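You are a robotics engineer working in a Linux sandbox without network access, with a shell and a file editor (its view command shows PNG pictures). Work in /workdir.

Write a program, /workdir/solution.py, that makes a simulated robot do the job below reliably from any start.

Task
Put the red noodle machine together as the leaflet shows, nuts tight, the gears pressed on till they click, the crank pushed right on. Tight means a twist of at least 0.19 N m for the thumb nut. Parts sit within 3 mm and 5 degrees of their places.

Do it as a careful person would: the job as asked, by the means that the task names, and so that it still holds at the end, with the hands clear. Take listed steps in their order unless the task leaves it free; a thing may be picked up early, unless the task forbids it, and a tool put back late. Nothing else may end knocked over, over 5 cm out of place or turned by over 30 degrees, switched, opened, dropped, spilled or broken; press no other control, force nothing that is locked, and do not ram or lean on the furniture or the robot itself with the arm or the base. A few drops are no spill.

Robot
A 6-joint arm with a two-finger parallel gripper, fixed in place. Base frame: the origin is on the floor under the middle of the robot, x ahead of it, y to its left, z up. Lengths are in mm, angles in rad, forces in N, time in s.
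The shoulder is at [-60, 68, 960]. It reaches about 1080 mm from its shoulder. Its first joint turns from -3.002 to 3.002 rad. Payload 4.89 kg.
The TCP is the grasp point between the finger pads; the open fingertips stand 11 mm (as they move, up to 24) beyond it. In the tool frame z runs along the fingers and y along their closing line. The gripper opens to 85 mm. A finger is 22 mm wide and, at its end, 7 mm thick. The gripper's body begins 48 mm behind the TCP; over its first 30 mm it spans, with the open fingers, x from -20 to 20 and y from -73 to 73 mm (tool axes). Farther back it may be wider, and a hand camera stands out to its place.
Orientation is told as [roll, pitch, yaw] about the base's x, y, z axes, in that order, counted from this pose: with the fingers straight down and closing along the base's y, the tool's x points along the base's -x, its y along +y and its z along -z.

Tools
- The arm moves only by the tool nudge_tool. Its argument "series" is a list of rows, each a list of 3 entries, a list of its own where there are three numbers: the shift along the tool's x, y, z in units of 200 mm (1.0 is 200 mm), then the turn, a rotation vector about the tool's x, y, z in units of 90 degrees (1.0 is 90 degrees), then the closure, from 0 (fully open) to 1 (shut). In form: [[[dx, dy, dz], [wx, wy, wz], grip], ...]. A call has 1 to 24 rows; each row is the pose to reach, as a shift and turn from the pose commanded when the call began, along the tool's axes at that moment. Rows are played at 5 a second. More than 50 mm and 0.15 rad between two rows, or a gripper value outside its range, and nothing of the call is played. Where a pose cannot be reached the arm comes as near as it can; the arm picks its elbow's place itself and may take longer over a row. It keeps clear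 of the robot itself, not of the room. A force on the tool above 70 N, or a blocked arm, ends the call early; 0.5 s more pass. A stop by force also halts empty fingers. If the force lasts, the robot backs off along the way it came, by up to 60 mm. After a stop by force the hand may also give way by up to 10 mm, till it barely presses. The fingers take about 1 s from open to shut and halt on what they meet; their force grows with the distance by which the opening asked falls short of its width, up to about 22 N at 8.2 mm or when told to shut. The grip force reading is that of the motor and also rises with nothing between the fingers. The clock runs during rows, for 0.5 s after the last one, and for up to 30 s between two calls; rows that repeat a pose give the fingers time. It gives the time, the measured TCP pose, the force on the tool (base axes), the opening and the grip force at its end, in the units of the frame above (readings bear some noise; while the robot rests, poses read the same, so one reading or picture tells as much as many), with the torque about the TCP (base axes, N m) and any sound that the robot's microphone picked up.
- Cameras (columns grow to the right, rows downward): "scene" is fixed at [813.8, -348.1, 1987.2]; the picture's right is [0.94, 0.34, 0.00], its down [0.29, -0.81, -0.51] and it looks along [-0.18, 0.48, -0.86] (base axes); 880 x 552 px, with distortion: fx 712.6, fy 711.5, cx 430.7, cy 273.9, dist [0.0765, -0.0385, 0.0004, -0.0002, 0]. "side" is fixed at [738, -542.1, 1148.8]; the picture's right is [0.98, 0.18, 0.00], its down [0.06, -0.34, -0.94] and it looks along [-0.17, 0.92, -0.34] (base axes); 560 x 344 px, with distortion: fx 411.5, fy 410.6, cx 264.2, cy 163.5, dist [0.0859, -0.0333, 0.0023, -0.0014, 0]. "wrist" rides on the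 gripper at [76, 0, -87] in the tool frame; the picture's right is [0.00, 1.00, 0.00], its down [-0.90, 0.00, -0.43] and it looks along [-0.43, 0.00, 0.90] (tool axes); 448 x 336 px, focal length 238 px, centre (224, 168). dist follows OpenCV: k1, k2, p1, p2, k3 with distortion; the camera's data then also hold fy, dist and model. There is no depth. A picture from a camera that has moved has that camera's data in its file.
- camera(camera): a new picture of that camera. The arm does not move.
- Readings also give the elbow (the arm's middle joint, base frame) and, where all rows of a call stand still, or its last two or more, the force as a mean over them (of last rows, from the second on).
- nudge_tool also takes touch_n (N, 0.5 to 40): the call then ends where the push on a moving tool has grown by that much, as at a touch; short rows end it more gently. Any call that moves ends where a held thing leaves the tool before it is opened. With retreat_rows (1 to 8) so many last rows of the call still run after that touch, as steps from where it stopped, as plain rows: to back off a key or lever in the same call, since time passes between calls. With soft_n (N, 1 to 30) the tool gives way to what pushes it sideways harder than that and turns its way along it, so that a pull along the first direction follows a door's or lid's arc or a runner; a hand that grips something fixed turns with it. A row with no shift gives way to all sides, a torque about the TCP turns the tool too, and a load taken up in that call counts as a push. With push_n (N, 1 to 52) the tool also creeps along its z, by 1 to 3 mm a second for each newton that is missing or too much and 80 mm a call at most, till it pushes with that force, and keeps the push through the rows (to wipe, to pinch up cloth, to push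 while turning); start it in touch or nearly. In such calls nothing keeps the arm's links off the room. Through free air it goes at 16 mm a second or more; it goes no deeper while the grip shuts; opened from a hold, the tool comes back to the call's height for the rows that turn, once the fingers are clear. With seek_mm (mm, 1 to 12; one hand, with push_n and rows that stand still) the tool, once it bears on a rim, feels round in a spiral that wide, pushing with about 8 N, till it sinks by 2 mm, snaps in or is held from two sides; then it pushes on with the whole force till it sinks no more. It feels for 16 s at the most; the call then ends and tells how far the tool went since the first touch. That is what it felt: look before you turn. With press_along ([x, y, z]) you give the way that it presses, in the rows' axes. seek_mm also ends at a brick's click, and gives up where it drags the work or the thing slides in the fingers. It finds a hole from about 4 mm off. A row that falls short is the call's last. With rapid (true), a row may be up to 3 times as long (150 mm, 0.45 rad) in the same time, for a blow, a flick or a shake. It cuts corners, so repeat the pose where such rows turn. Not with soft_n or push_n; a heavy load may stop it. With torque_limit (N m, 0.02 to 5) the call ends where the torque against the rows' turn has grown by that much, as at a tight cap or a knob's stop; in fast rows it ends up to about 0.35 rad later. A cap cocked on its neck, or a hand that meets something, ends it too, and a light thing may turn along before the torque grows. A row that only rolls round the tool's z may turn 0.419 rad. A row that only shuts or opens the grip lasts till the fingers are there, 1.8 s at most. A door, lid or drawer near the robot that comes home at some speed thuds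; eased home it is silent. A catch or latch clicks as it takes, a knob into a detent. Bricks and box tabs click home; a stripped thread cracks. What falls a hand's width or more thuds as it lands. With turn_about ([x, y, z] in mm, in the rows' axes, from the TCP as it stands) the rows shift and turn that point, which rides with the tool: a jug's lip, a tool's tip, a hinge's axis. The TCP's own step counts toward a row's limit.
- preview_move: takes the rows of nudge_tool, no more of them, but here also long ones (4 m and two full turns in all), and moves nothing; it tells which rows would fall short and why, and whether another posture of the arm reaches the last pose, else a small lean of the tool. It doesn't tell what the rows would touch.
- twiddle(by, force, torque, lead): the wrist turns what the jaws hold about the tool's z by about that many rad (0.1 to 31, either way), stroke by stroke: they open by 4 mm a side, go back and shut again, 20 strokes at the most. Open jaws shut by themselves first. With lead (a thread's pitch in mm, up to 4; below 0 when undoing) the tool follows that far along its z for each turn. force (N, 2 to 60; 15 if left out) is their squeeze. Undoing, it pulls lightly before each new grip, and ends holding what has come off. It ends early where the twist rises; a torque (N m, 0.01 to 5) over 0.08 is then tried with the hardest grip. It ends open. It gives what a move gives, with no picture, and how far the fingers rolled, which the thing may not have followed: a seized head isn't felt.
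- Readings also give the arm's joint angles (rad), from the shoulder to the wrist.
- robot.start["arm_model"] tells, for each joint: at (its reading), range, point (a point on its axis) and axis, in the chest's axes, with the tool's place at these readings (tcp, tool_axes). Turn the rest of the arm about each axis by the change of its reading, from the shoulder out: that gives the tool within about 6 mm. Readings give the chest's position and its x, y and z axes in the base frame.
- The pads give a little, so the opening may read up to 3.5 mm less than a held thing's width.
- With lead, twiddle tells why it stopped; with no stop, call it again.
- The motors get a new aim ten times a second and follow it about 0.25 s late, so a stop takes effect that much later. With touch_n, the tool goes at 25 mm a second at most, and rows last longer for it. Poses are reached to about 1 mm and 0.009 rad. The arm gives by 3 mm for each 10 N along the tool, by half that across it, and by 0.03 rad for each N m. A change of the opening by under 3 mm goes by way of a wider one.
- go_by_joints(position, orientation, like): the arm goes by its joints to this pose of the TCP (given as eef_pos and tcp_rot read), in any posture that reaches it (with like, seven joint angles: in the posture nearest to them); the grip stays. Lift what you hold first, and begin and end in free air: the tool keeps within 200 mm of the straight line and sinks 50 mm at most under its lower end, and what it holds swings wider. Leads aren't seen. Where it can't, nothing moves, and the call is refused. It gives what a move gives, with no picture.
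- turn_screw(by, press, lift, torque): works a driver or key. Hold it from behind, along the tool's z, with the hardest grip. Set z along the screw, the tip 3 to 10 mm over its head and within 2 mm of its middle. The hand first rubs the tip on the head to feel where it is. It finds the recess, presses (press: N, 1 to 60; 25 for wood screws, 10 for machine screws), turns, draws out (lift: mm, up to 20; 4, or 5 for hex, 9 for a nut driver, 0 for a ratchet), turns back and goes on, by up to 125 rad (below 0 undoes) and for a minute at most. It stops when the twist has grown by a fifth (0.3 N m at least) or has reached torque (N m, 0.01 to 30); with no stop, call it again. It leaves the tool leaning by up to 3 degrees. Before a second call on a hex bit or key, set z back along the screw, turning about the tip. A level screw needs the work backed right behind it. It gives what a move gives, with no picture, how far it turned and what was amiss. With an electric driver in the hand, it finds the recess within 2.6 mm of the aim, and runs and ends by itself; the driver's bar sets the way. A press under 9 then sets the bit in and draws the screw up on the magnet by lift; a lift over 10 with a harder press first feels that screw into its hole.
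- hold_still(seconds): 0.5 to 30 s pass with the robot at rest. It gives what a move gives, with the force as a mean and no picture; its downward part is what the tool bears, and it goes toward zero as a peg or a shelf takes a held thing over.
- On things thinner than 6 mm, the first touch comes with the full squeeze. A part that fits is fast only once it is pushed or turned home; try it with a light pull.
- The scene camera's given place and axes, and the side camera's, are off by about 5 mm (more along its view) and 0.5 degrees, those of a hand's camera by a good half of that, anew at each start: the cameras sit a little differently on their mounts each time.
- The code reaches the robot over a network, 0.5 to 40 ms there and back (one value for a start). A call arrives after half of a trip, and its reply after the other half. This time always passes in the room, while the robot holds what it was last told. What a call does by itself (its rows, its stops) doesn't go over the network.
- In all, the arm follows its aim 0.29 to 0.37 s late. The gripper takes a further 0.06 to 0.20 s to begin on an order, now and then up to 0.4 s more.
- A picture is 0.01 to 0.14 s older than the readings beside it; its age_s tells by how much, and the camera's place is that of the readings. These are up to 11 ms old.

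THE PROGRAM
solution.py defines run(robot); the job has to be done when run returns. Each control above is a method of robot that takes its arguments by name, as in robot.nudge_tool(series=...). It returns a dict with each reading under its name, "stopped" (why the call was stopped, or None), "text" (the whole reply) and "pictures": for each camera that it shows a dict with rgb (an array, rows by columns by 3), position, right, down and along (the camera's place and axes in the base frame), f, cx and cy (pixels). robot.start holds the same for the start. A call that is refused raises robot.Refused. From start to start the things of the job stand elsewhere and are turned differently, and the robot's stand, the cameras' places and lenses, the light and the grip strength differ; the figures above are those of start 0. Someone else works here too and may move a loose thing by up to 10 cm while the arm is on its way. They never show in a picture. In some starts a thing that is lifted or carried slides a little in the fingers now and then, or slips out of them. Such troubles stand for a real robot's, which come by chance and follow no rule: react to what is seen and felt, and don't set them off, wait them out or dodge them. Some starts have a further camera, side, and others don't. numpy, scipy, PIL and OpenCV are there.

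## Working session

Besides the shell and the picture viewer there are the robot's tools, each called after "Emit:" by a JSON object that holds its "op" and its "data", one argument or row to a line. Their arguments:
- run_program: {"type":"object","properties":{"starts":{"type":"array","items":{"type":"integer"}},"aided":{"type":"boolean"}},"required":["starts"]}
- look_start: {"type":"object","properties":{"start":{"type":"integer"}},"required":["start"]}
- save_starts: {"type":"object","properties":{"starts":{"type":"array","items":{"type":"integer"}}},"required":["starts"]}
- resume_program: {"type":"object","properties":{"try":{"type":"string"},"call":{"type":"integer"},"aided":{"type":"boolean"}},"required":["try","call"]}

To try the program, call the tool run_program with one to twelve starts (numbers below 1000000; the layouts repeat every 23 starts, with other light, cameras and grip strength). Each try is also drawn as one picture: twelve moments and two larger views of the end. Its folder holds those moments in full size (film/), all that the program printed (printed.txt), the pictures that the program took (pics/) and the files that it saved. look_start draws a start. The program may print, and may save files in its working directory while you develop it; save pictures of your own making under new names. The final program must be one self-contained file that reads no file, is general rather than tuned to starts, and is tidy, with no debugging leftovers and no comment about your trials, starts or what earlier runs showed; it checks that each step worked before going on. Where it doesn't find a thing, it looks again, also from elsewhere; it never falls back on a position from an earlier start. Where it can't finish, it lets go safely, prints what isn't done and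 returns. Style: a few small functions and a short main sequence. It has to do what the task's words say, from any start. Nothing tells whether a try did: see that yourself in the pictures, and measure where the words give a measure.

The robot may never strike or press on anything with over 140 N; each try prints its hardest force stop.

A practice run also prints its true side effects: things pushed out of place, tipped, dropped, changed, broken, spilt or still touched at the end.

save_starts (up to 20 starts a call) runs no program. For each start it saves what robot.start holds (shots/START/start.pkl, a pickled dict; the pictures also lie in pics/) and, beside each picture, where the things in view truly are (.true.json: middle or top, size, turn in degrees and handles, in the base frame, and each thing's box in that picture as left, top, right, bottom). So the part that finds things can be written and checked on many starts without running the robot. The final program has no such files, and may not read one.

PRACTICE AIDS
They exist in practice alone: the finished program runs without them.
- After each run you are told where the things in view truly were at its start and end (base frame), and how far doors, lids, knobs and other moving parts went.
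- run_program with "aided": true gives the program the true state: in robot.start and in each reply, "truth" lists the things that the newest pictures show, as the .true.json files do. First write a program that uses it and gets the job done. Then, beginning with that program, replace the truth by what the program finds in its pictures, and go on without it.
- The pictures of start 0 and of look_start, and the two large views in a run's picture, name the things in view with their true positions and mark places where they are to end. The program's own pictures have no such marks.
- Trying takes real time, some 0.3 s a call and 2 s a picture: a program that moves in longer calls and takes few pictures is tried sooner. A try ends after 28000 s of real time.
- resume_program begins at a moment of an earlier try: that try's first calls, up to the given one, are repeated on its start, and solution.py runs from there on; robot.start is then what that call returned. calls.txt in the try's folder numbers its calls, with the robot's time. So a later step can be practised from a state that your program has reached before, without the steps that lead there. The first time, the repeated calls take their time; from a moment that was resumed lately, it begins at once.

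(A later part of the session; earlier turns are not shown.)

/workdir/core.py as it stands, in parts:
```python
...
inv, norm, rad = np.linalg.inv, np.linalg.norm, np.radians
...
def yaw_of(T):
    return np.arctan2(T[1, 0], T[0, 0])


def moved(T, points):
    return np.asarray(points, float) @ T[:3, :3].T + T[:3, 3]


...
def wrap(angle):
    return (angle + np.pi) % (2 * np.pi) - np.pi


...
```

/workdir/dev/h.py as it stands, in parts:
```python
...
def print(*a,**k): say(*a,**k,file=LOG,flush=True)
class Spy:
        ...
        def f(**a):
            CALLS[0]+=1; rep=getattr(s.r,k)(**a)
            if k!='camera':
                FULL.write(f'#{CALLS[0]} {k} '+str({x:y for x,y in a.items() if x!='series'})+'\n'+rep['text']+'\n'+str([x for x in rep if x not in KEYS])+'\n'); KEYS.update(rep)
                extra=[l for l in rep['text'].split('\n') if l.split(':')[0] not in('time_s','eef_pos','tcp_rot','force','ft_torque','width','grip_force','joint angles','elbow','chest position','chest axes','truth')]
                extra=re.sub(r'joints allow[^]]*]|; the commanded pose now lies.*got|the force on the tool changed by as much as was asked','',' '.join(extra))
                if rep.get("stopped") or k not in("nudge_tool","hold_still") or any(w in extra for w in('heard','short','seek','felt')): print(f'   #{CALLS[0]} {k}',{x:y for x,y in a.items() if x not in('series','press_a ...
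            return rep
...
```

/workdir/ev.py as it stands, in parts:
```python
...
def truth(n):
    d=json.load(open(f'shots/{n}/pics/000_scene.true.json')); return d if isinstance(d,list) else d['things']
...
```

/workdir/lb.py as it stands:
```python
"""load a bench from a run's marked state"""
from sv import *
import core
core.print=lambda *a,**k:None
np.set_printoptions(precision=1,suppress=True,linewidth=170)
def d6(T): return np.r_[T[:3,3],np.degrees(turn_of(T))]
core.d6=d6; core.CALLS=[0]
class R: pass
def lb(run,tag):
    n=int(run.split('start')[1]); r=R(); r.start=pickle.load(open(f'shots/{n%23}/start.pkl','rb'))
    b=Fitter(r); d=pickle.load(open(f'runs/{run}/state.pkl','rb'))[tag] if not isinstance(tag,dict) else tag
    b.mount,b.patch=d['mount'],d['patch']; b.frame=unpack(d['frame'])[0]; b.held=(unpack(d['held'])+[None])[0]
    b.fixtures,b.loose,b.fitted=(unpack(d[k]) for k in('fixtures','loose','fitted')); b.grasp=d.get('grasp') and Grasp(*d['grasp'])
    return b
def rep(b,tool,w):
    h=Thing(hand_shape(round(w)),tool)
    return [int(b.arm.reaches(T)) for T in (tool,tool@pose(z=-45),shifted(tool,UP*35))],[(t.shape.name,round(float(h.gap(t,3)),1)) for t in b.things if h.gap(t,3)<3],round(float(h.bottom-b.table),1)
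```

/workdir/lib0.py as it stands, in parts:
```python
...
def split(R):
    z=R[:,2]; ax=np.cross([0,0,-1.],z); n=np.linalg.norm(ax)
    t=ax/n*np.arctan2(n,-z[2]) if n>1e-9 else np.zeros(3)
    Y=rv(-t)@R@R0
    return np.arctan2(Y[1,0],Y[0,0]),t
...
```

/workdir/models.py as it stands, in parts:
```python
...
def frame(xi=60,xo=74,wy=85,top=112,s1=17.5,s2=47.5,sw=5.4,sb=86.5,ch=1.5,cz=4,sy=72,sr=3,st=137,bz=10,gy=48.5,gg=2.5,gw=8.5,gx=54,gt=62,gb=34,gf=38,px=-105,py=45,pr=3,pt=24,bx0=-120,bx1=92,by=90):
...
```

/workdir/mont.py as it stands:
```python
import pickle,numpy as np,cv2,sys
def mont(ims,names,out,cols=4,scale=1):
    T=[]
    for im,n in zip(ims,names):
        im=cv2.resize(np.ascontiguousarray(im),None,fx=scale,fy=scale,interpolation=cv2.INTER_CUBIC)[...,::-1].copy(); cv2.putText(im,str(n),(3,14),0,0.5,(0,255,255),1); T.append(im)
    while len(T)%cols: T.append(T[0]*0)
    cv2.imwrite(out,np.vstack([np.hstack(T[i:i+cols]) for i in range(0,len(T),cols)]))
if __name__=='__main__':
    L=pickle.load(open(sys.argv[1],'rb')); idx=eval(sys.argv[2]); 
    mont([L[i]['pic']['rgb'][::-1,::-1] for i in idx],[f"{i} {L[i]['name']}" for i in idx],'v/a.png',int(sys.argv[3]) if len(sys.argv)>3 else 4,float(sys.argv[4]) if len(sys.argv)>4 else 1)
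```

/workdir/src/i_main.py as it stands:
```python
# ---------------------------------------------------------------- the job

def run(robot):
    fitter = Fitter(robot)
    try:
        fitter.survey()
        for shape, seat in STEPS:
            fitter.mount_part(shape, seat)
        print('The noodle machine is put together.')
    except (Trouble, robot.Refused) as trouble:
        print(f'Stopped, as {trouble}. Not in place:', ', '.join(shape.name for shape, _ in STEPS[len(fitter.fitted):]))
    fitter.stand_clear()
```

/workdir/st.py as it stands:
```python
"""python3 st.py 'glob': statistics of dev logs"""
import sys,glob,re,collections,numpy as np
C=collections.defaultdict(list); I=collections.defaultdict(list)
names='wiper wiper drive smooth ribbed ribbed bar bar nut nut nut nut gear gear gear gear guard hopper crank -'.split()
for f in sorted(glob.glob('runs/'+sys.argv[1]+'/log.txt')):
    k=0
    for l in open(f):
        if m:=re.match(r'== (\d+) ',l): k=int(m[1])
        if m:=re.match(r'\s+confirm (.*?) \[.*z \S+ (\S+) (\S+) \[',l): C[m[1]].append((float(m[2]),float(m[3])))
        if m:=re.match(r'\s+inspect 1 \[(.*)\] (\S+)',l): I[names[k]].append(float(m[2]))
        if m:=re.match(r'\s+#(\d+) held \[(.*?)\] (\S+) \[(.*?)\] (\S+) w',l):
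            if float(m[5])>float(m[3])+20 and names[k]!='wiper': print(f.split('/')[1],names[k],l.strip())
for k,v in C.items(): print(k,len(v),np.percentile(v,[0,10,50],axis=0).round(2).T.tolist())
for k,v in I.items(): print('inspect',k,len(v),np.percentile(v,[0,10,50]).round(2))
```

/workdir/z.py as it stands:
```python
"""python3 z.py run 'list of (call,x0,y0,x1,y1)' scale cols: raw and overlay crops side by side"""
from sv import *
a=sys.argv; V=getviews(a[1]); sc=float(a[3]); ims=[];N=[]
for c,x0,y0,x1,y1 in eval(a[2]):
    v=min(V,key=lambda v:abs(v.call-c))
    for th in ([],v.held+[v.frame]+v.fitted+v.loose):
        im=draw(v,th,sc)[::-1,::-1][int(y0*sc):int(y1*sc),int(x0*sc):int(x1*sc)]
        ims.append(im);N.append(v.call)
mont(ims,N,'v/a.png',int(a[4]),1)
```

Emit:
{"op": "run_program", "data": {
  "starts": [24,26,27,28,29,30,32,33,35,36,37,38]
}}

```text
start 24: the program ran to its end; ended at 1824 s after 762 calls; force stops 0; side effects: none; picture: runs/020_start24/film.png
truly, at the start (base frame, mm): machine frame middle [512.0, 354.0, 808.0], turned -44.0 degrees; roller wiper middle [420.0, 629.0, 762.0], turned -47.0 degrees; roller wiper middle [445.0, 652.0, 762.0], turned -47.0 degrees; drive roller middle [359.0, 564.0, 764.0], turned 43.0 degrees; smooth roller middle [283.0, 508.0, 764.0], turned 43.0 degrees; ribbed roller middle [385.0, 605.0, 764.0], turned 43.0 degrees; ribbed roller middle [317.0, 540.0, 764.0], turned 43.0 degrees; bearing bar middle [813.0, -21.0, 761.0], turned 40.0 degrees; bearing bar middle [1021.0, 375.0, 758.0], turned 118.0 degrees; hopper middle [485.0, 690.0, 764.0], turned -47.0 degrees; gear guard middle [952.0, 7.0, 791.0], turned 156.0 degrees; crank middle [977.0, 199.0, 754.0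], turned 45.0 degrees; gear middle [793.0, 115.0, 765.0], turned -98.0 degrees; gear middle [825.0, 147.0, 765.0], turned -98.0 degrees; gear middle [857.0, 179.0, 765.0], turned -98.0 degrees; gear middle [888.0, 210.0, 765.0], turned -98.0 degrees
truly, at the end (base frame, mm): machine frame middle [512.0, 354.0, 808.0], turned -44.0 degrees; roller wiper middle [491.0, 309.0, 803.0], turned 137.0 degrees; roller wiper middle [556.0, 377.0, 803.0], turned -43.0 degrees; drive roller middle [494.0, 306.0, 834.0], turned 46.0 degrees; smooth roller middle [508.0, 334.0, 834.0], turned 47.0 degrees; ribbed roller middle [552.0, 381.0, 834.0], turned 46.0 degrees; ribbed roller middle [531.0, 360.0, 834.0], turned 46.0 degrees; bearing bar middle [573.0, 297.0, 857.0], turned 137.0 degrees; bearing bar middle [475.0, 389.0, 857.0], turned 136.0 degrees; hopper middle [501.0, 320.0, 874.0], turned -43.0 degrees; gear guard middle [451.0, 412.0, 805.0], turned -43.0 degrees; crank middle [574.0, 230.0, 804.0], turned 148.0 degrees; gear middle [494.0, 435.0, 834.0], turned 47.0 degrees; gear middle [474.0, 414.0, 834.0], turned -134.0 degrees; gear middle [450.0, 389.0, 834.0], turned 47.0 degrees; gear middle [429.0, 368.0, 834.0], turned 47.0 degrees
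cpu 121

start 26: the program ran to its end; ended at 1833 s after 809 calls; force stops 0; side effects: none; picture: runs/020_start26/film.png
truly, at the start (base frame, mm): machine frame middle [649.0, 321.0, 808.0], turned -28.0 degrees; roller wiper middle [458.0, 514.0, 762.0], turned -47.0 degrees; roller wiper middle [483.0, 538.0, 762.0], turned -47.0 degrees; drive roller middle [396.0, 450.0, 764.0], turned 43.0 degrees; smooth roller middle [320.0, 394.0, 764.0], turned 43.0 degrees; ribbed roller middle [423.0, 490.0, 764.0], turned 43.0 degrees; ribbed roller middle [354.0, 426.0, 764.0], turned 43.0 degrees; bearing bar middle [816.0, 146.0, 762.0], turned -45.0 degrees; bearing bar middle [669.0, 107.0, 758.0], turned 145.0 degrees; hopper middle [669.0, 735.0, 760.0], turned -99.0 degrees; gear guard middle [999.0, -76.0, 791.0], turned -48.0 degrees; crank middle [1012.0, 93.0, 754.0], turned 45.0 degrees; gear middle [828.0, 9.0, 765.0], turned -97.0 degrees; gear middle [860.0, 41.0, 765.0], turned -97.0 degrees; gear middle [892.0, 72.0, 765.0], turned -97.0 degrees; gear middle [924.0, 104.0, 765.0], turned -97.0 degrees
truly, at the end (base frame, mm): machine frame middle [649.0, 321.0, 808.0], turned -28.0 degrees; roller wiper middle [642.0, 272.0, 803.0], turned -28.0 degrees; roller wiper middle [687.0, 355.0, 803.0], turned 152.0 degrees; drive roller middle [644.0, 270.0, 834.0], turned 61.0 degrees; smooth roller middle [650.0, 302.0, 834.0], turned 62.0 degrees; ribbed roller middle [680.0, 358.0, 834.0], turned 61.0 degrees; ribbed roller middle [666.0, 332.0, 834.0], turned 62.0 degrees; bearing bar middle [604.0, 345.0, 857.0], turned 152.0 degrees; bearing bar middle [722.0, 282.0, 857.0], turned 152.0 degrees; hopper middle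 [647.0, 286.0, 874.0], turned 152.0 degrees; gear guard middle [575.0, 362.0, 805.0], turned -29.0 degrees; crank middle [741.0, 218.0, 804.0], turned 143.0 degrees; gear middle [611.0, 396.0, 834.0], turned 61.0 degrees; gear middle [596.0, 369.0, 834.0], turned -118.0 degrees; gear middle [580.0, 340.0, 834.0], turned 62.0 degrees; gear middle [565.0, 313.0, 834.0], turned 62.0 degrees
cpu 129

start 27: the program ran to its end; ended at 2071 s after 853 calls; force stops 0; side effects: none; picture: runs/020_start27/film.png
truly, at the start (base frame, mm): machine frame middle [746.0, -136.0, 808.0], turned 66.0 degrees; roller wiper middle [858.0, 160.0, 762.0], turned -87.0 degrees; roller wiper middle [892.0, 161.0, 762.0], turned -87.0 degrees; drive roller middle [769.0, 151.0, 764.0], turned 3.0 degrees; smooth roller middle [675.0, 158.0, 764.0], turned 3.0 degrees; ribbed roller middle [816.0, 164.0, 764.0], turned 3.0 degrees; ribbed roller middle [722.0, 160.0, 764.0], turned 3.0 degrees; bearing bar middle [798.0, -362.0, 762.0], turned 83.0 degrees; bearing bar middle [899.0, -424.0, 762.0], turned -98.0 degrees; hopper middle [947.0, 164.0, 764.0], turned -87.0 degrees; gear guard middle [788.0, -562.0, 795.0], turned -90.0 degrees; crank middle [931.0, -550.0, 754.0], turned 0.0 degrees; gear middle [742.0, -479.0, 765.0], turned -142.0 degrees; gear middle [787.0, -479.0, 765.0], turned -142.0 degrees; gear middle [832.0, -479.0, 765.0], turned -142.0 degrees; gear middle [877.0, -479.0, 765.0], turned -141.0 degrees
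truly, at the end (base frame, mm): machine frame middle [746.0, -136.0, 808.0], turned 65.0 degrees; roller wiper middle [796.0, -141.0, 803.0], turned 65.0 degrees; roller wiper middle [710.0, -103.0, 803.0], turned -115.0 degrees; drive roller middle [798.0, -137.0, 834.0], turned -24.0 degrees; smooth roller middle [766.0, -134.0, 834.0], turned 155.0 degrees; ribbed roller middle [708.0, -107.0, 834.0], turned 155.0 degrees; ribbed roller middle [735.0, -120.0, 834.0], turned 155.0 degrees; bearing bar middle [781.0, -61.0, 857.0], turned -115.0 degrees; bearing bar middle [726.0, -182.0, 857.0], turned 65.0 degrees; hopper middle [782.0, -134.0, 874.0], turned -114.0 degrees; gear guard middle [711.0, -213.0, 805.0], turned 65.0 degrees; crank middle [843.0, -37.0, 804.0], turned -124.0 degrees; gear middle [702.0, -192.0, 834.0], turned -25.0 degrees; thumb nut middle [715.0, -31.0, 871.0], turned -27.0 degrees; thumb nut middle [846.0, -91.0, 871.0], turned 41.0 degrees; thumb nut middle [660.0, -153.0, 871.0], turned 159.0 degrees
cpu 172

start 28: the program ran to its end; ended at 1848 s after 782 calls; force stops 0; side effects: none; picture: runs/020_start28/film.png
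truly, at the start (base frame, mm): machine frame middle [627.0, -243.0, 808.0], turned 167.0 degrees; roller wiper middle [697.0, 70.0, 762.0], turned -89.0 degrees; roller wiper middle [731.0, 71.0, 762.0], turned -89.0 degrees; drive roller middle [608.0, 63.0, 764.0], turned 1.0 degrees; smooth roller middle [514.0, 72.0, 764.0], turned 1.0 degrees; ribbed roller middle [655.0, 75.0, 764.0], turned 1.0 degrees; ribbed roller middle [561.0, 73.0, 764.0], turned 1.0 degrees; bearing bar middle [680.0, -424.0, 762.0], turned -90.0 degrees; bearing bar middle [680.0, -468.0, 762.0], turned -90.0 degrees; hopper middle [786.0, 72.0, 764.0], turned -89.0 degrees; gear guard middle [638.0, -613.0, 795.0], turned -90.0 degrees; crank middle [781.0, -600.0, 754.0], turned 0.0 degrees; gear middle [592.0, -529.0, 765.0], turned -142.0 degrees; gear middle [637.0, -529.0, 765.0], turned -142.0 degrees; gear middle [682.0, -529.0, 765.0], turned -142.0 degrees; gear middle [727.0, -529.0, 765.0], turned -141.0 degrees
truly, at the end (base frame, mm): machine frame middle [627.0, -243.0, 808.0], turned 167.0 degrees; roller wiper middle [622.0, -194.0, 803.0], turned -13.0 degrees; roller wiper middle [602.0, -285.0, 803.0], turned -13.0 degrees; drive roller middle [618.0, -193.0, 834.0], turned -103.0 degrees; smooth roller middle [621.0, -224.0, 834.0], turned -103.0 degrees; ribbed roller middle [613.0, -257.0, 834.0], turned -103.0 degrees; ribbed roller middle [607.0, -287.0, 834.0], turned -103.0 degrees; bearing bar middle [677.0, -255.0, 857.0], turned -13.0 degrees; bearing bar middle [546.0, -225.0, 857.0], turned -13.0 degrees; hopper middle [619.0, -209.0, 874.0], turned 167.0 degrees; gear guard middle [710.0, -262.0, 805.0], turned 167.0 degrees; crank middle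 [511.0, -168.0, 804.0], turned -16.0 degrees; gear middle [691.0, -275.0, 834.0], turned -103.0 degrees; gear middle [698.0, -242.0, 834.0], turned -103.0 degrees; thumb nut middle [693.0, -184.0, 871.0], turned 47.0 degrees; thumb nut middle [562.0, -154.0, 871.0], turned 54.0 degrees
cpu 96

start 29: the program ran to its end; ended at 2281 s after 803 calls; force stops 0; side effects: none; picture: runs/020_start29/film.png
truly, at the start (base frame, mm): machine frame middle [608.0, 361.0, 808.0], turned 43.0 degrees; roller wiper middle [489.0, 634.0, 762.0], turned -47.0 degrees; roller wiper middle [514.0, 657.0, 762.0], turned -47.0 degrees; drive roller middle [427.0, 569.0, 764.0], turned 43.0 degrees; smooth roller middle [350.0, 514.0, 764.0], turned 43.0 degrees; ribbed roller middle [453.0, 610.0, 764.0], turned 43.0 degrees; ribbed roller middle [384.0, 546.0, 764.0], turned 43.0 degrees; bearing bar middle [890.0, 307.0, 762.0], turned -51.0 degrees; bearing bar middle [952.0, 308.0, 762.0], turned 140.0 degrees; hopper middle [554.0, 694.0, 764.0], turned -47.0 degrees; gear guard middle [1020.0, -7.0, 791.0], turned 93.0 degrees; crank middle [1047.0, 199.0, 754.0], turned 45.0 degrees; gear middle [864.0, 115.0, 765.0], turned -97.0 degrees; gear middle [896.0, 147.0, 765.0], turned -97.0 degrees; gear middle [927.0, 179.0, 765.0], turned -97.0 degrees; gear middle [959.0, 210.0, 765.0], turned -97.0 degrees
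truly, at the end (base frame, mm): machine frame middle [608.0, 361.0, 808.0], turned 43.0 degrees; roller wiper middle [652.0, 338.0, 803.0], turned -137.0 degrees; roller wiper middle [588.0, 406.0, 803.0], turned 43.0 degrees; drive roller middle [655.0, 340.0, 834.0], turned 133.0 degrees; smooth roller middle [627.0, 355.0, 834.0], turned 133.0 degrees; ribbed roller middle [604.0, 380.0, 834.0], turned 133.0 degrees; ribbed roller middle [584.0, 402.0, 834.0], turned 133.0 degrees; bearing bar middle [669.0, 417.0, 857.0], turned -137.0 degrees; bearing bar middle [570.0, 327.0, 857.0], turned 43.0 degrees; hopper middle [641.0, 348.0, 874.0], turned 42.0 degrees; gear guard middle [545.0, 304.0, 805.0], turned 43.0 degrees; crank middle [735.0, 415.0, 804.0], turned -132.0 degrees; gear middle [546.0, 326.0, 834.0], turned -47.0 degrees; gear middle [569.0, 302.0, 834.0], turned 133.0 degrees; gear middle [588.0, 279.0, 834.0], turned 133.0 degrees; gear middle [526.0, 348.0, 834.0], turned 133.0 degrees
cpu 89

start 30: the program ran to its end; ended at 236 s after 129 calls; force stops 0; side effects: none; picture: runs/020_start30/film.png
truly, at the start (base frame, mm): machine frame middle [585.0, -331.0, 808.0], turned -136.0 degrees; roller wiper middle [826.0, -79.0, 762.0], turned -137.0 degrees; roller wiper middle [849.0, -104.0, 762.0], turned -137.0 degrees; drive roller middle [760.0, -18.0, 764.0], turned -47.0 degrees; smooth roller middle [704.0, 59.0, 764.0], turned -47.0 degrees; ribbed roller middle [801.0, -44.0, 764.0], turned -47.0 degrees; ribbed roller middle [737.0, 24.0, 764.0], turned -47.0 degrees; bearing bar middle [601.0, -599.0, 758.0], turned 22.0 degrees; bearing bar middle [492.0, -722.0, 758.0], turned -41.0 degrees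; hopper middle [887.0, -144.0, 764.0], turned -137.0 degrees; gear guard middle [413.0, -247.0, 791.0], turned -72.0 degrees; crank middle [411.0, -623.0, 754.0], turned -45.0 degrees; gear middle [327.0, -439.0, 765.0], turned 166.0 degrees; gear middle [359.0, -471.0, 765.0], turned 165.0 degrees; gear middle [391.0, -503.0, 765.0], turned 169.0 degrees; gear middle [422.0, -535.0, 765.0], turned -169.0 degrees
truly, at the end (base frame, mm): machine frame middle [585.0, -331.0, 808.0], turned -136.0 degrees; roller wiper middle [826.0, -79.0, 762.0], turned -137.0 degrees; roller wiper middle [849.0, -104.0, 762.0], turned -137.0 degrees; drive roller middle [760.0, -18.0, 764.0], turned -47.0 degrees; smooth roller middle [704.0, 59.0, 764.0], turned -47.0 degrees; ribbed roller middle [801.0, -44.0, 764.0], turned -47.0 degrees; ribbed roller middle [737.0, 24.0, 764.0], turned -47.0 degrees; bearing bar middle [601.0, -599.0, 758.0], turned 22.0 degrees; bearing bar middle [492.0, -722.0, 758.0], turned -41.0 degrees; hopper middle [887.0, -144.0, 764.0], turned -137.0 degrees; gear guard middle [413.0, -247.0, 791.0], turned -72.0 degrees; crank middle [411.0, -623.0, 754.0], turned -45.0 degrees; gear middle [327.0, -439.0, 765.0], turned 166.0 degrees; gear middle [359.0, -471.0, 765.0], turned 165.0 degrees; gear middle [391.0, -503.0, 765.0], turned 169.0 degrees; gear middle [422.0, -535.0, 765.0], turned -169.0 degrees
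TROUBLE the wiper could not be put in 0
cpu 57

start 32: the program ran to its end; ended at 1793 s after 766 calls; force stops 0; side effects: none; picture: runs/020_start32/film.png
truly, at the start (base frame, mm): machine frame middle [711.0, -248.0, 808.0], turned -52.0 degrees; roller wiper middle [987.0, -66.0, 762.0], turned -133.0 degrees; roller wiper middle [1012.0, -89.0, 762.0], turned -133.0 degrees; drive roller middle [918.0, -9.0, 764.0], turned -43.0 degrees; smooth roller middle [857.0, 64.0, 764.0], turned -43.0 degrees; ribbed roller middle [960.0, -32.0, 764.0], turned -43.0 degrees; ribbed roller middle [892.0, 32.0, 764.0], turned -43.0 degrees; bearing bar middle [829.0, -407.0, 758.0], turned -48.0 degrees; bearing bar middle [400.0, -627.0, 758.0], turned 151.0 degrees; hopper middle [1052.0, -127.0, 764.0], turned -133.0 degrees; gear guard middle [291.0, -538.0, 791.0], turned -158.0 degrees; crank middle [552.0, -623.0, 754.0], turned -45.0 degrees; gear middle [468.0, -439.0, 765.0], turned 173.0 degrees; gear middle [500.0, -471.0, 765.0], turned 173.0 degrees; gear middle [532.0, -503.0, 765.0], turned 173.0 degrees; gear middle [564.0, -535.0, 765.0], turned 173.0 degrees
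truly, at the end (base frame, mm): machine frame middle [711.0, -248.0, 808.0], turned -52.0 degrees; roller wiper middle [684.0, -290.0, 803.0], turned 128.0 degrees; roller wiper middle [758.0, -231.0, 803.0], turned -52.0 degrees; drive roller middle [686.0, -292.0, 834.0], turned 38.0 degrees; smooth roller middle [704.0, -266.0, 834.0], turned 37.0 degrees; ribbed roller middle [755.0, -227.0, 834.0], turned 38.0 degrees; ribbed roller middle [731.0, -246.0, 834.0], turned 38.0 degrees; bearing bar middle [762.0, -314.0, 857.0], turned 128.0 degrees; bearing bar middle [679.0, -208.0, 857.0], turned 128.0 degrees; hopper middle [695.0, -280.0, 874.0], turned -52.0 degrees; gear guard middle [660.0, -181.0, 805.0], turned -52.0 degrees; crank middle [754.0, -379.0, 804.0], turned 133.0 degrees; gear middle [706.0, -164.0, 834.0], turned 38.0 degrees; gear middle [682.0, -183.0, 834.0], turned -158.0 degrees; gear middle [656.0, -203.0, 834.0], turned 38.0 degrees; gear middle [631.0, -221.0, 834.0], turned -142.0 degrees
cpu 77

start 33: the program ran to its end; ended at 1837 s after 757 calls; force stops 0; side effects: none; picture: runs/020_start33/film.png
truly, at the start (base frame, mm): machine frame middle [642.0, -192.0, 808.0], turned 97.0 degrees; roller wiper middle [752.0, 79.0, 762.0], turned -88.0 degrees; roller wiper middle [786.0, 80.0, 762.0], turned -88.0 degrees; drive roller middle [662.0, 70.0, 764.0], turned 2.0 degrees; smooth roller middle [568.0, 79.0, 764.0], turned 2.0 degrees; ribbed roller middle [709.0, 84.0, 764.0], turned 2.0 degrees; ribbed roller middle [615.0, 80.0, 764.0], turned 2.0 degrees; bearing bar middle [839.0, -459.0, 762.0], turned 178.0 degrees; bearing bar middle [730.0, -468.0, 762.0], turned -90.0 degrees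; hopper middle [953.0, 76.0, 760.0], turned 86.0 degrees; gear guard middle [688.0, -612.0, 795.0], turned -90.0 degrees; crank middle [831.0, -600.0, 754.0], turned 0.0 degrees; gear middle [642.0, -529.0, 765.0], turned -142.0 degrees; gear middle [687.0, -529.0, 765.0], turned -142.0 degrees; gear middle [732.0, -529.0, 765.0], turned -141.0 degrees; gear middle [777.0, -529.0, 765.0], turned -141.0 degrees
truly, at the end (base frame, mm): machine frame middle [642.0, -192.0, 808.0], turned 97.0 degrees; drive roller middle [686.0, -166.0, 834.0], turned -173.0 degrees; smooth roller middle [658.0, -180.0, 834.0], turned -173.0 degrees; ribbed roller middle [625.0, -184.0, 834.0], turned -173.0 degrees; ribbed roller middle [595.0, -188.0, 834.0], turned -173.0 degrees; bearing bar middle [648.0, -244.0, 857.0], turned 97.0 degrees; bearing bar middle [632.0, -109.0, 857.0], turned -83.0 degrees; hopper middle [672.0, -173.0, 874.0], turned -84.0 degrees; gear guard middle [653.0, -276.0, 805.0], turned 97.0 degrees; crank middle [673.0, -57.0, 804.0], turned -67.0 degrees; gear middle [605.0, -267.0, 834.0], turned -173.0 degrees; gear middle [635.0, -263.0, 834.0], turned -172.0 degrees; gear middle [668.0, -258.0, 834.0], turned -173.0 degrees; thumb nut middle [578.0, -252.0, 871.0], turned -122.0 degrees; thumb nut middle [703.0, -101.0, 871.0], turned -35.0 degrees; thumb nut middle [720.0, -234.0, 871.0], turned -5.0 degrees
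cpu 81

start 35: the program ran to its end; ended at 2156 s after 804 calls; force stops 0; side effects: none; picture: runs/020_start35/film.png
truly, at the start (base frame, mm): machine frame middle [599.0, -306.0, 808.0], turned -159.0 degrees; roller wiper middle [851.0, -62.0, 762.0], turned -130.0 degrees; roller wiper middle [877.0, -83.0, 762.0], turned -130.0 degrees; drive roller middle [779.0, -8.0, 764.0], turned -40.0 degrees; smooth roller middle [714.0, 61.0, 764.0], turned -40.0 degrees; ribbed roller middle [822.0, -30.0, 764.0], turned -40.0 degrees; ribbed roller middle [750.0, 30.0, 764.0], turned -40.0 degrees; bearing bar middle [464.0, -427.0, 762.0], turned -135.0 degrees; bearing bar middle [511.0, -718.0, 758.0], turned -53.0 degrees; hopper middle [919.0, -119.0, 764.0], turned -130.0 degrees; gear guard middle [254.0, -613.0, 791.0], turned -106.0 degrees; crank middle [411.0, -623.0, 754.0], turned -45.0 degrees; gear middle [327.0, -439.0, 765.0], turned -108.0 degrees; gear middle [359.0, -471.0, 765.0], turned -116.0 degrees; gear middle [391.0, -503.0, 765.0], turned -124.0 degrees; gear middle [422.0, -535.0, 765.0], turned -133.0 degrees
truly, at the end (base frame, mm): machine frame middle [599.0, -306.0, 808.0], turned -159.0 degrees; roller wiper middle [568.0, -267.0, 803.0], turned 21.0 degrees; roller wiper middle [602.0, -355.0, 803.0], turned 21.0 degrees; drive roller middle [563.0, -269.0, 834.0], turned 111.0 degrees; smooth roller middle [584.0, -293.0, 834.0], turned -68.0 degrees; ribbed roller middle [607.0, -353.0, 834.0], turned -69.0 degrees; ribbed roller middle [596.0, -325.0, 834.0], turned -69.0 degrees; bearing bar middle [522.0, -335.0, 857.0], turned 22.0 degrees; bearing bar middle [647.0, -287.0, 857.0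], turned 22.0 degrees; hopper middle [574.0, -281.0, 874.0], turned -158.0 degrees; gear guard middle [678.0, -274.0, 805.0], turned -159.0 degrees; crank middle [461.0, -309.0, 804.0], turned 28.0 degrees; gear middle [681.0, -325.0, 834.0], turned -69.0 degrees; gear middle [670.0, -296.0, 834.0], turned -68.0 degrees; gear middle [657.0, -264.0, 834.0], turned -68.0 degrees; gear middle [648.0, -236.0, 834.0], turned 111.0 degrees
cpu 112

start 36: the program ran to its end; ended at 696 s after 435 calls; force stops 0; side effects: none; picture: runs/020_start36/film.png
truly, at the start (base frame, mm): machine frame middle [746.0, -112.0, 808.0], turned -44.0 degrees; roller wiper middle [797.0, 184.0, 762.0], turned -88.0 degrees; roller wiper middle [831.0, 186.0, 762.0], turned -88.0 degrees; drive roller middle [708.0, 176.0, 764.0], turned 2.0 degrees; smooth roller middle [613.0, 183.0, 764.0], turned 2.0 degrees; ribbed roller middle [754.0, 189.0, 764.0], turned 2.0 degrees; ribbed roller middle [660.0, 185.0, 764.0], turned 2.0 degrees; bearing bar middle [788.0, -317.0, 762.0], turned -81.0 degrees; bearing bar middle [780.0, -368.0, 762.0], turned -90.0 degrees; hopper middle [886.0, 188.0, 764.0], turned -88.0 degrees; gear guard middle [738.0, -512.0, 795.0], turned -90.0 degrees; crank middle [881.0, -500.0, 754.0], turned 0.0 degrees; gear middle [692.0, -429.0, 765.0], turned -142.0 degrees; gear middle [737.0, -429.0, 765.0], turned -142.0 degrees; gear middle [782.0, -429.0, 765.0], turned -142.0 degrees; gear middle [827.0, -429.0, 765.0], turned -142.0 degrees
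truly, at the end (base frame, mm): machine frame middle [746.0, -112.0, 808.0], turned -44.0 degrees; roller wiper middle [797.0, 185.0, 762.0], turned -88.0 degrees; roller wiper middle [831.0, 186.0, 762.0], turned -88.0 degrees; drive roller middle [708.0, 176.0, 764.0], turned 2.0 degrees; smooth roller middle [613.0, 183.0, 764.0], turned 2.0 degrees; ribbed roller middle [754.0, 189.0, 764.0], turned 2.0 degrees; ribbed roller middle [660.0, 185.0, 764.0], turned 2.0 degrees; bearing bar middle [788.0, -317.0, 762.0], turned -81.0 degrees; bearing bar middle [780.0, -368.0, 762.0], turned -90.0 degrees; hopper middle [886.0, 188.0, 764.0], turned -88.0 degrees; gear guard middle [738.0, -512.0, 795.0], turned -90.0 degrees; crank middle [881.0, -500.0, 754.0], turned 0.0 degrees; gear middle [692.0, -429.0, 765.0], turned -142.0 degrees; gear middle [737.0, -429.0, 765.0], turned -142.0 degrees; gear middle [782.0, -429.0, 765.0], turned -142.0 degrees; gear middle [827.0, -429.0, 765.0], turned -142.0 degrees
TROUBLE the wiper could not be put in 0
cpu 48

start 37: the program ran to its end; ended at 2421 s after 1218 calls; force stops 0; side effects: none; picture: runs/020_start37/film.png
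truly, at the start (base frame, mm): machine frame middle [689.0, -105.0, 808.0], turned 107.0 degrees; roller wiper middle [739.0, 206.0, 762.0], turned -88.0 degrees; roller wiper middle [773.0, 208.0, 762.0], turned -88.0 degrees; drive roller middle [650.0, 198.0, 764.0], turned 2.0 degrees; smooth roller middle [555.0, 205.0, 764.0], turned 2.0 degrees; ribbed roller middle [696.0, 211.0, 764.0], turned 2.0 degrees; ribbed roller middle [602.0, 207.0, 764.0], turned 2.0 degrees; bearing bar middle [652.0, -497.0, 762.0], turned 93.0 degrees; bearing bar middle [730.0, -368.0, 762.0], turned -90.0 degrees; hopper middle [828.0, 210.0, 764.0], turned -88.0 degrees; gear guard middle [675.0, -625.0, 791.0], turned 65.0 degrees; crank middle [831.0, -500.0, 754.0], turned 0.0 degrees; gear middle [642.0, -430.0, 765.0], turned -168.0 degrees; gear middle [687.0, -429.0, 765.0], turned -170.0 degrees; gear middle [732.0, -429.0, 765.0], turned -172.0 degrees; gear middle [777.0, -429.0, 765.0], turned -173.0 degrees
truly, at the end (base frame, mm): machine frame middle [688.0, -105.0, 808.0], turned 107.0 degrees; roller wiper middle [638.0, -102.0, 803.0], turned -73.0 degrees; roller wiper middle [728.0, -75.0, 803.0], turned 107.0 degrees; drive roller middle [727.0, -70.0, 834.0], turned -164.0 degrees; smooth roller middle [702.0, -90.0, 834.0], turned -164.0 degrees; ribbed roller middle [640.0, -109.0, 834.0], turned -163.0 degrees; ribbed roller middle [669.0, -100.0, 834.0], turned -163.0 degrees; bearing bar middle [664.0, -25.0, 857.0], turned 107.0 degrees; bearing bar middle [703.0, -154.0, 857.0], turned 107.0 degrees; hopper middle [828.0, 210.0, 764.0], turned -88.0 degrees; gear guard middle [675.0, -625.0, 791.0], turned 65.0 degrees; crank middle [831.0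, -500.0, 754.0], turned 0.0 degrees; gear middle [724.0, -166.0, 834.0], turned -164.0 degrees; gear middle [753.0, -157.0, 834.0], turned -164.0 degrees; gear middle [732.0, -429.0, 765.0], turned -173.0 degrees; gear middle [777.0, -429.0, 765.0], turned -175.0 degrees
TROUBLE the gear could not be put in 14
cpu 141

start 38: the program ran to its end; ended at 1858 s after 786 calls; force stops 0; side effects: none; picture: runs/020_start38/film.png
truly, at the start (base frame, mm): machine frame middle [406.0, -587.0, 808.0], turned -6.0 degrees; roller wiper middle [647.0, -417.0, 762.0], turned -133.0 degrees; roller wiper middle [672.0, -440.0, 762.0], turned -133.0 degrees; drive roller middle [579.0, -360.0, 764.0], turned -43.0 degrees; smooth roller middle [518.0, -287.0, 764.0], turned -43.0 degrees; ribbed roller middle [621.0, -383.0, 764.0], turned -43.0 degrees; ribbed roller middle [552.0, -319.0, 764.0], turned -43.0 degrees; bearing bar middle [252.0, -781.0, 762.0], turned -135.0 degrees; bearing bar middle [243.0, -844.0, 762.0], turned -133.0 degrees; hopper middle [713.0, -478.0, 764.0], turned -133.0 degrees; gear guard middle [89.0, -884.0, 795.0], turned -135.0 degrees; crank middle [198.0, -977.0, 754.0], turned -45.0 degrees; gear middle [115.0, -793.0, 765.0], turned 173.0 degrees; gear middle [147.0, -825.0, 765.0], turned 173.0 degrees; gear middle [178.0, -857.0, 765.0], turned 173.0 degrees; gear middle [210.0, -889.0, 765.0], turned 173.0 degrees
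truly, at the end (base frame, mm): machine frame middle [406.0, -587.0, 808.0], turned -6.0 degrees; roller wiper middle [418.0, -635.0, 803.0], turned -6.0 degrees; roller wiper middle [428.0, -542.0, 803.0], turned -6.0 degrees; drive roller middle [422.0, -636.0, 834.0], turned -96.0 degrees; smooth roller middle [415.0, -605.0, 834.0], turned 84.0 degrees; ribbed roller middle [418.0, -571.0, 834.0], turned 84.0 degrees; ribbed roller middle [421.0, -542.0, 834.0], turned 84.0 degrees; bearing bar middle [489.0, -595.0, 857.0], turned 174.0 degrees; bearing bar middle [355.0, -582.0, 857.0], turned 174.0 degrees; hopper middle [418.0, -620.0, 874.0], turned 174.0 degrees; gear guard middle [322.0, -578.0, 805.0], turned -6.0 degrees; crank middle [531.0, -647.0, 804.0], turned 158.0 degrees; gear middle [343.0, -533.0, 834.0], turned 84.0 degrees; gear middle [339.0, -563.0, 834.0], turned 87.0 degrees; gear middle [336.0, -596.0, 834.0], turned 84.0 degrees; gear middle [332.0, -626.0, 834.0], turned -96.0 degrees
cpu 82
```

```bash
cd /workdir
for s in 24 26 27 28 29 30 32 33 35 36 37 38; do echo "-- $s: $(grep -h 'trying again\|MOVE\|SEARCH\|FRAME anew' runs/020_start$s/log.txt | sed 's/; trying again//; s/MOVE \([a-z]*\).*/MOVE \1/; s/FRAME anew.*/FRAME/' | uniq -c | tr -s ' ' | tr '\n' '|' | cut -c1-700)"; done
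```

```text
-- 24:  1 there is no good way to grip the drive roller|
-- 26:  1 there is no good way to grip the drive roller| 1 MOVE guard|
-- 27:  1 there is no good way to grip the drive roller| 1 FRAME| 1 MOVE crank| 1 FRAME|
-- 28:  2 the fingers met something at the thumb nut| 1 the fingers did not close on the gear|
-- 29: 
-- 30:  1 the wiper cannot be gripped as it lies| 1 the wiper is not where it was| 1 there is no good way to grip the wiper| 1 the part slipped out of the fingers| 1 SEARCH wiper None [ 57. -175. 32. -0. -2. 168.] 0.40 0.34| 2 there is no good way to grip the wiper|
-- 32: 
-- 33: 
-- 35:  1 there is no good way to grip the drive roller| 1 SEARCH thumb nut 0 [-311. 175. 4. 3. 0. 135.] 0.32 0.78|
-- 36:  6 the wiper did not go in|
-- 37:  2 the gear is not where it was| 6 no gear was found|
-- 38: 
```

```bash
cd /workdir && head -12 runs/020_start30/log.txt | cut -c1-200; echo; head -24 runs/020_start36/log.txt | cut -c1-200
```

```text
== 0 call 63 cpu 43
   confirm wiper [-1.5 -5.5 -6.2] z 34.0 0.30 0.53 [ 0.8  0.6 -0. ]
the wiper cannot be gripped as it lies; trying again
   confirm wiper [-0.2  1.5 -4.7] z 34.0 0.12 0.35 [0.6 0.4 0. ]
the wiper is not where it was; trying again
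there is no good way to grip the wiper; trying again
   confirm wiper [1.1 0.3 4. ] z 38.0 0.31 0.46 [-0.3 -0.5 -0. ]
  take wiper tilt 0 cost 0.15 (4, 14)
   confirm wiper [-1.4 -1.4 -0. ] z 38.0 0.26 0.31 [-1.9 -2.1 -0. ]
the part slipped out of the fingers; trying again
  SEARCH wiper None [  57. -175.   32.   -0.   -2.  168.] 0.40 0.34
there is no good way to grip the wiper; trying again

== 0 call 63 cpu 43
   confirm wiper [0.5 0.6 0.2] z 38.0 0.57 0.54 [ 0.1 -0.2  0. ]
  take wiper tilt 0 cost 0.00 (4, 18)
   confirm wiper [-0.1  0.2 -0. ] z 38.0 0.58 0.61 [-0.1  0.2  0. ]
   #79 held [ 0.  -0.1  0.   0.2 -0.  -0. ] 74 [ 0.1 -0.1  0.   0.2 -0.3 -0. ] 76 w4.3
== 0h call 79 cpu 44
   #82 held [ 0.  -0.   0.   0.   0.  -0.1] 71 [ 0.3 -0.  -0.   0.  -0.3 -0.1] 73 w4.3
      frame [-0.1 -0.   0. ] 0.63
   #86 held [ 0.  -0.2  0.   0.  -0.   0.1] 52 [-2.3 -0.2 -0.   0.   3.1  0.1] 57 w4.3
   #89 nudge_tool {'touch_n': 5} F [0.6 0.5 1. ] w 4.3 |  stopped in row 13: 
  at wiper [ 0.6 -0.1  8.4  0.1  0.1  0.2] tilt 0 short 0
  pushed [ 0.6 -0.2  8.4  0.3  0.   0.2] [0.3, 1.3, 8.5] [0.09, 0.03, -0.05]
   #93 held [-0.   0.1  0.   0.  -0.   0. ] 21 [ 0.1  0.   3.1  0.1 -3.7  0. ] 50 w4.3
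   #96 nudge_tool {'touch_n': 5} F [-0.1  0.   1.1] w 4.3 |  stopped in row 13: 
  at wiper [ 1.1  0.   8.3 -0.1 -0.   0.1] tilt 0 short 0
  pushed [ 1.1  0.2  8.2 -0.1 -0.   0.1] [-0.5, 1.3, 6.6] [0.1, 0.15, -0.01]
   #100 held [ 0.   0.   0.  -0.1 -0.  -0.1] 24 [ 0.3 -0.   3.  -0.1 -3.4 -0.1] 33 w4.3
   #103 nudge_tool {'touch_n': 5} F [1.1 0.5 0.2] w 4.3 |  stopped in row 12: 
  at wiper [-1.  -0.   8.2  0.1 -0.3  0. ] tilt 0 short 0
  pushed [-1.1 -0.1  8.2  0.2 -0.4 -0. ] [3.7, -1.1, 8.0] [0.08, 0.02, 0.03]
   #107 held [-0.   0.1  0.   0.  -0.   0. ] 15 [-3.6  0.1  3.1  0.1  3.6  0. ] 46 w4.3
   #110 nudge_tool {'touch_n': 5} F [-0.4 -2.  -2.3] w 4.3 |  stopped in row 9: 
  at wiper [ 0.4  2.4 14.5 -0.1  0.1  0. ] tilt 0 short 0
  pushed [ 0.5  1.6  7.9 -0.2  0.   0. ] [-4.1, -3.4, 8.3] [-0.1, 0.09, -0.01]
```

```bash
cd /workdir && python3 z.py 020_start36 "[(79,150,60,300,230),(82,150,60,300,230),(86,150,60,300,230),(93,150,60,300,230)]" 2 4; cp v/a.png v/b.png; python3 sv.py 020_start30 "[20,50,60,66,69,84]" 3 .9 1; grep -n "gear" runs/020_start37/log.txt | tail -22 | cut -c1-150 | head -14
```

```text
180:   confirm gear [-1.1 -0.8 -1.3] z 27.2 0.15 0.17 [ 0.  -0.4  0. ]
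181:the gear is not where it was; trying again
182:   confirm gear [-1.2  2.7 -0.6] z 26.5 0.16 0.18 [-0.  -0.2  0. ]
183:the gear is not where it was; trying again
184:   confirm gear [ 0.4 -3.1 -1. ] z 25.0 0.51 0.51 [-0.1  0.1 -0. ]
185:  take gear tilt 0 cost 0.00 (18, 32)
186:   confirm gear [-0.1  0.1  0. ] z 25.0 0.49 0.46 [-0.1  0.1 -0. ]
192:  at gear [-2.9 -0.3 -0.6  0.2  0.1 -0.1] tilt 20 short 4
198:   confirm gear [ 0.2 -0.5  1.5] z 25.9 0.32 0.33 [-1.   0.5 -0. ]
199:  take gear tilt 3 cost 0.05 (18, 32)
200:   confirm gear [ 0.   0.5 -1.2] z 25.0 0.28 0.33 [-0.1  0.5 -0. ]
207:  at gear [-15.5   0.4  -0.2  -0.2   0.4  -0.1] tilt 18 short 4
213:no gear was found; trying again
214:no gear was found; trying again
```

View /workdir/v/b.png

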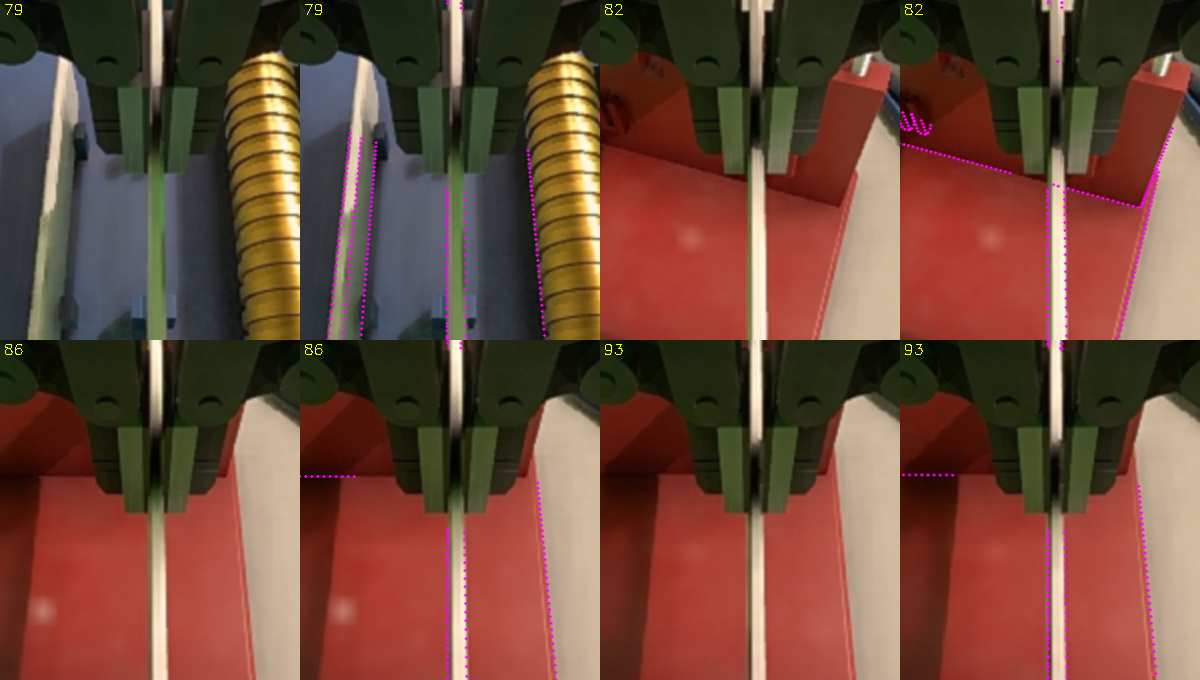

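View /workdir/v/a.png

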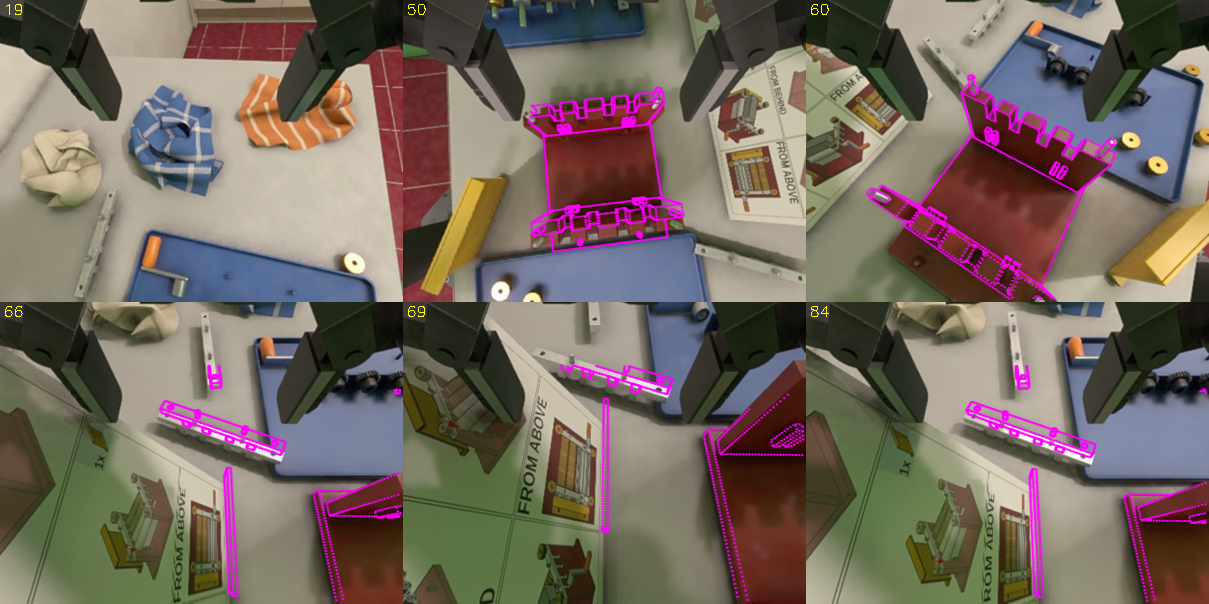

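```bash
cd /workdir && cat > t30.py <<'E'
from lb import *
import glob,json
for r in sorted(glob.glob('runs/020*'))+sorted(glob.glob('runs/017*')):
    r=r[5:]; n=int(r.split('start')[1]); b=lb(r,0); t=[t for t in truth(n%23) if t['name']=='machine frame'][0]
    print(r,(moved(b.frame.T,(-16,0,68))-t['centre']).round(1),'%.1f'%np.degrees(wrap(yaw_of(b.frame.T)-rad(t['yaw']))),d6(b.mount),[f.shape.name[:4] for f in b.fixtures],len(b.loose))
E
python3 t30.py; python3 sv.py 020_start36 "[79,82,86,93]" 4 2 h "(150,170,300,336)"
```

```text
020_start24 [ 0.   0.2 -0.5] 0.5 [ 0.3 -0.4  4.9  0.1  0.2  0.1] ['leaf', 'tray', 'tray', 'gear'] 19
020_start26 [ 0.3 -0.1 -0.3] -0.4 [-1.9  0.1 -4.5 -0.1  0.2  0.2] ['leaf', 'tray', 'tray', 'gear'] 19
020_start27 [ 0.1 -0.1 -0.1] -0.5 [-3.6  0.8  5.6 -0.1  0.   0. ] ['leaf', 'tray', 'tray', 'gear'] 19
020_start28 [ 0.1 -0.4 -0.7] -0.0 [-2.1  0.6 -0.1 -0.   0.1  0.4] ['leaf', 'tray', 'tray', 'gear'] 19
020_start29 [ 0.   0.2 -0.3] -0.2 [ 3.9 -2.5  1.2 -0.1 -0.2 -0.1] ['leaf', 'tray', 'tray', 'gear'] 19
020_start30 [ 3.4  5.5 15. ] 0.0 [ -0.3   4.3 -10.6  -0.1   0.1  -0.3] ['leaf', 'gear'] 19
020_start32 [-0.   0.1 -0.1] -0.2 [ 1.   1.   1.4 -0.1 -0.   0.3] ['leaf', 'tray', 'tray', 'gear'] 19
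020_start33 [ 0.3  0.5 -0.1] 0.4 [ 1.1 -0.7 -2.  -0.1 -0.2  0.2] ['leaf', 'tray', 'tray', 'gear'] 19
020_start35 [ 0.5 -0.   0.1] 0.4 [ 3.7 -4.9  2.7 -0.2 -0.2 -0.1] ['leaf', 'tray', 'tray', 'gear'] 18
020_start36 [ 0.1 -0.5  0.2] -0.2 [ 2.   1.3 -2.1 -0.2  0.  -0.1] ['leaf', 'gear'] 19
020_start37 [-0.9 -0.5 -0. ] -0.3 [-1.   0.5  2.4  0.2 -0.1  0.2] ['leaf', 'tray', 'tray', 'gear'] 19
020_start38 [ 0.5 -0.  -0.2] 0.0 [ 4.   0.3  1.8 -0.4  0.2 -0.2] ['leaf', 'tray', 'tray', 'gear'] 19
017_start23 [-0.6 -0.6 -0.2] 0.3 [-3.6  0.8  2.8  0.   0.3 -0.1] ['leaf', 'tray', 'tray', 'gear'] 19
017_start25 [ 0.3 -0.1 -0.3] 0.1 [-2.1  0.3 -1.3  0.1 -0.1  0. ] ['leaf', 'tray', 'tray', 'gear'] 19
017_start31 [ 0.6 -0.5 -0.2] 0.4 [ 0.   2.3  7.4  0.1 -0.   0. ] ['leaf', 'tray', 'tray', 'gear'] 19
017_start34 [ 0.3 -0.1  0.1] 0.4 [ 0.1  1.2  1.6  0.1 -0.   0.1] ['leaf', 'tray', 'tray', 'gear'] 19
017_start39 [ 0.  -0.1 -0.3] -0.0 [-1.5 -0.3 -8.  -0.3 -0.1 -0.1] ['leaf', 'tray', 'tray', 'gear'] 19
017_start40 [-0.1  0.4 -0.2] -0.1 [ 0.6 -2.8 -2.9  0.3 -0.1 -0.2] ['leaf', 'tray', 'gear'] 19
017_start43 [-0.3  0.8  0. ] 0.1 [-0.7  1.4 -5.5  0.1 -0.1  0.1] ['leaf', 'tray', 'tray', 'gear'] 19
017_start45 [ 0.1  0.4 -0.5] 0.1 [ 1.9  1.1 -0.5  0.1  0.2  0. ] ['leaf', 'tray', 'tray', 'gear'] 19
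```

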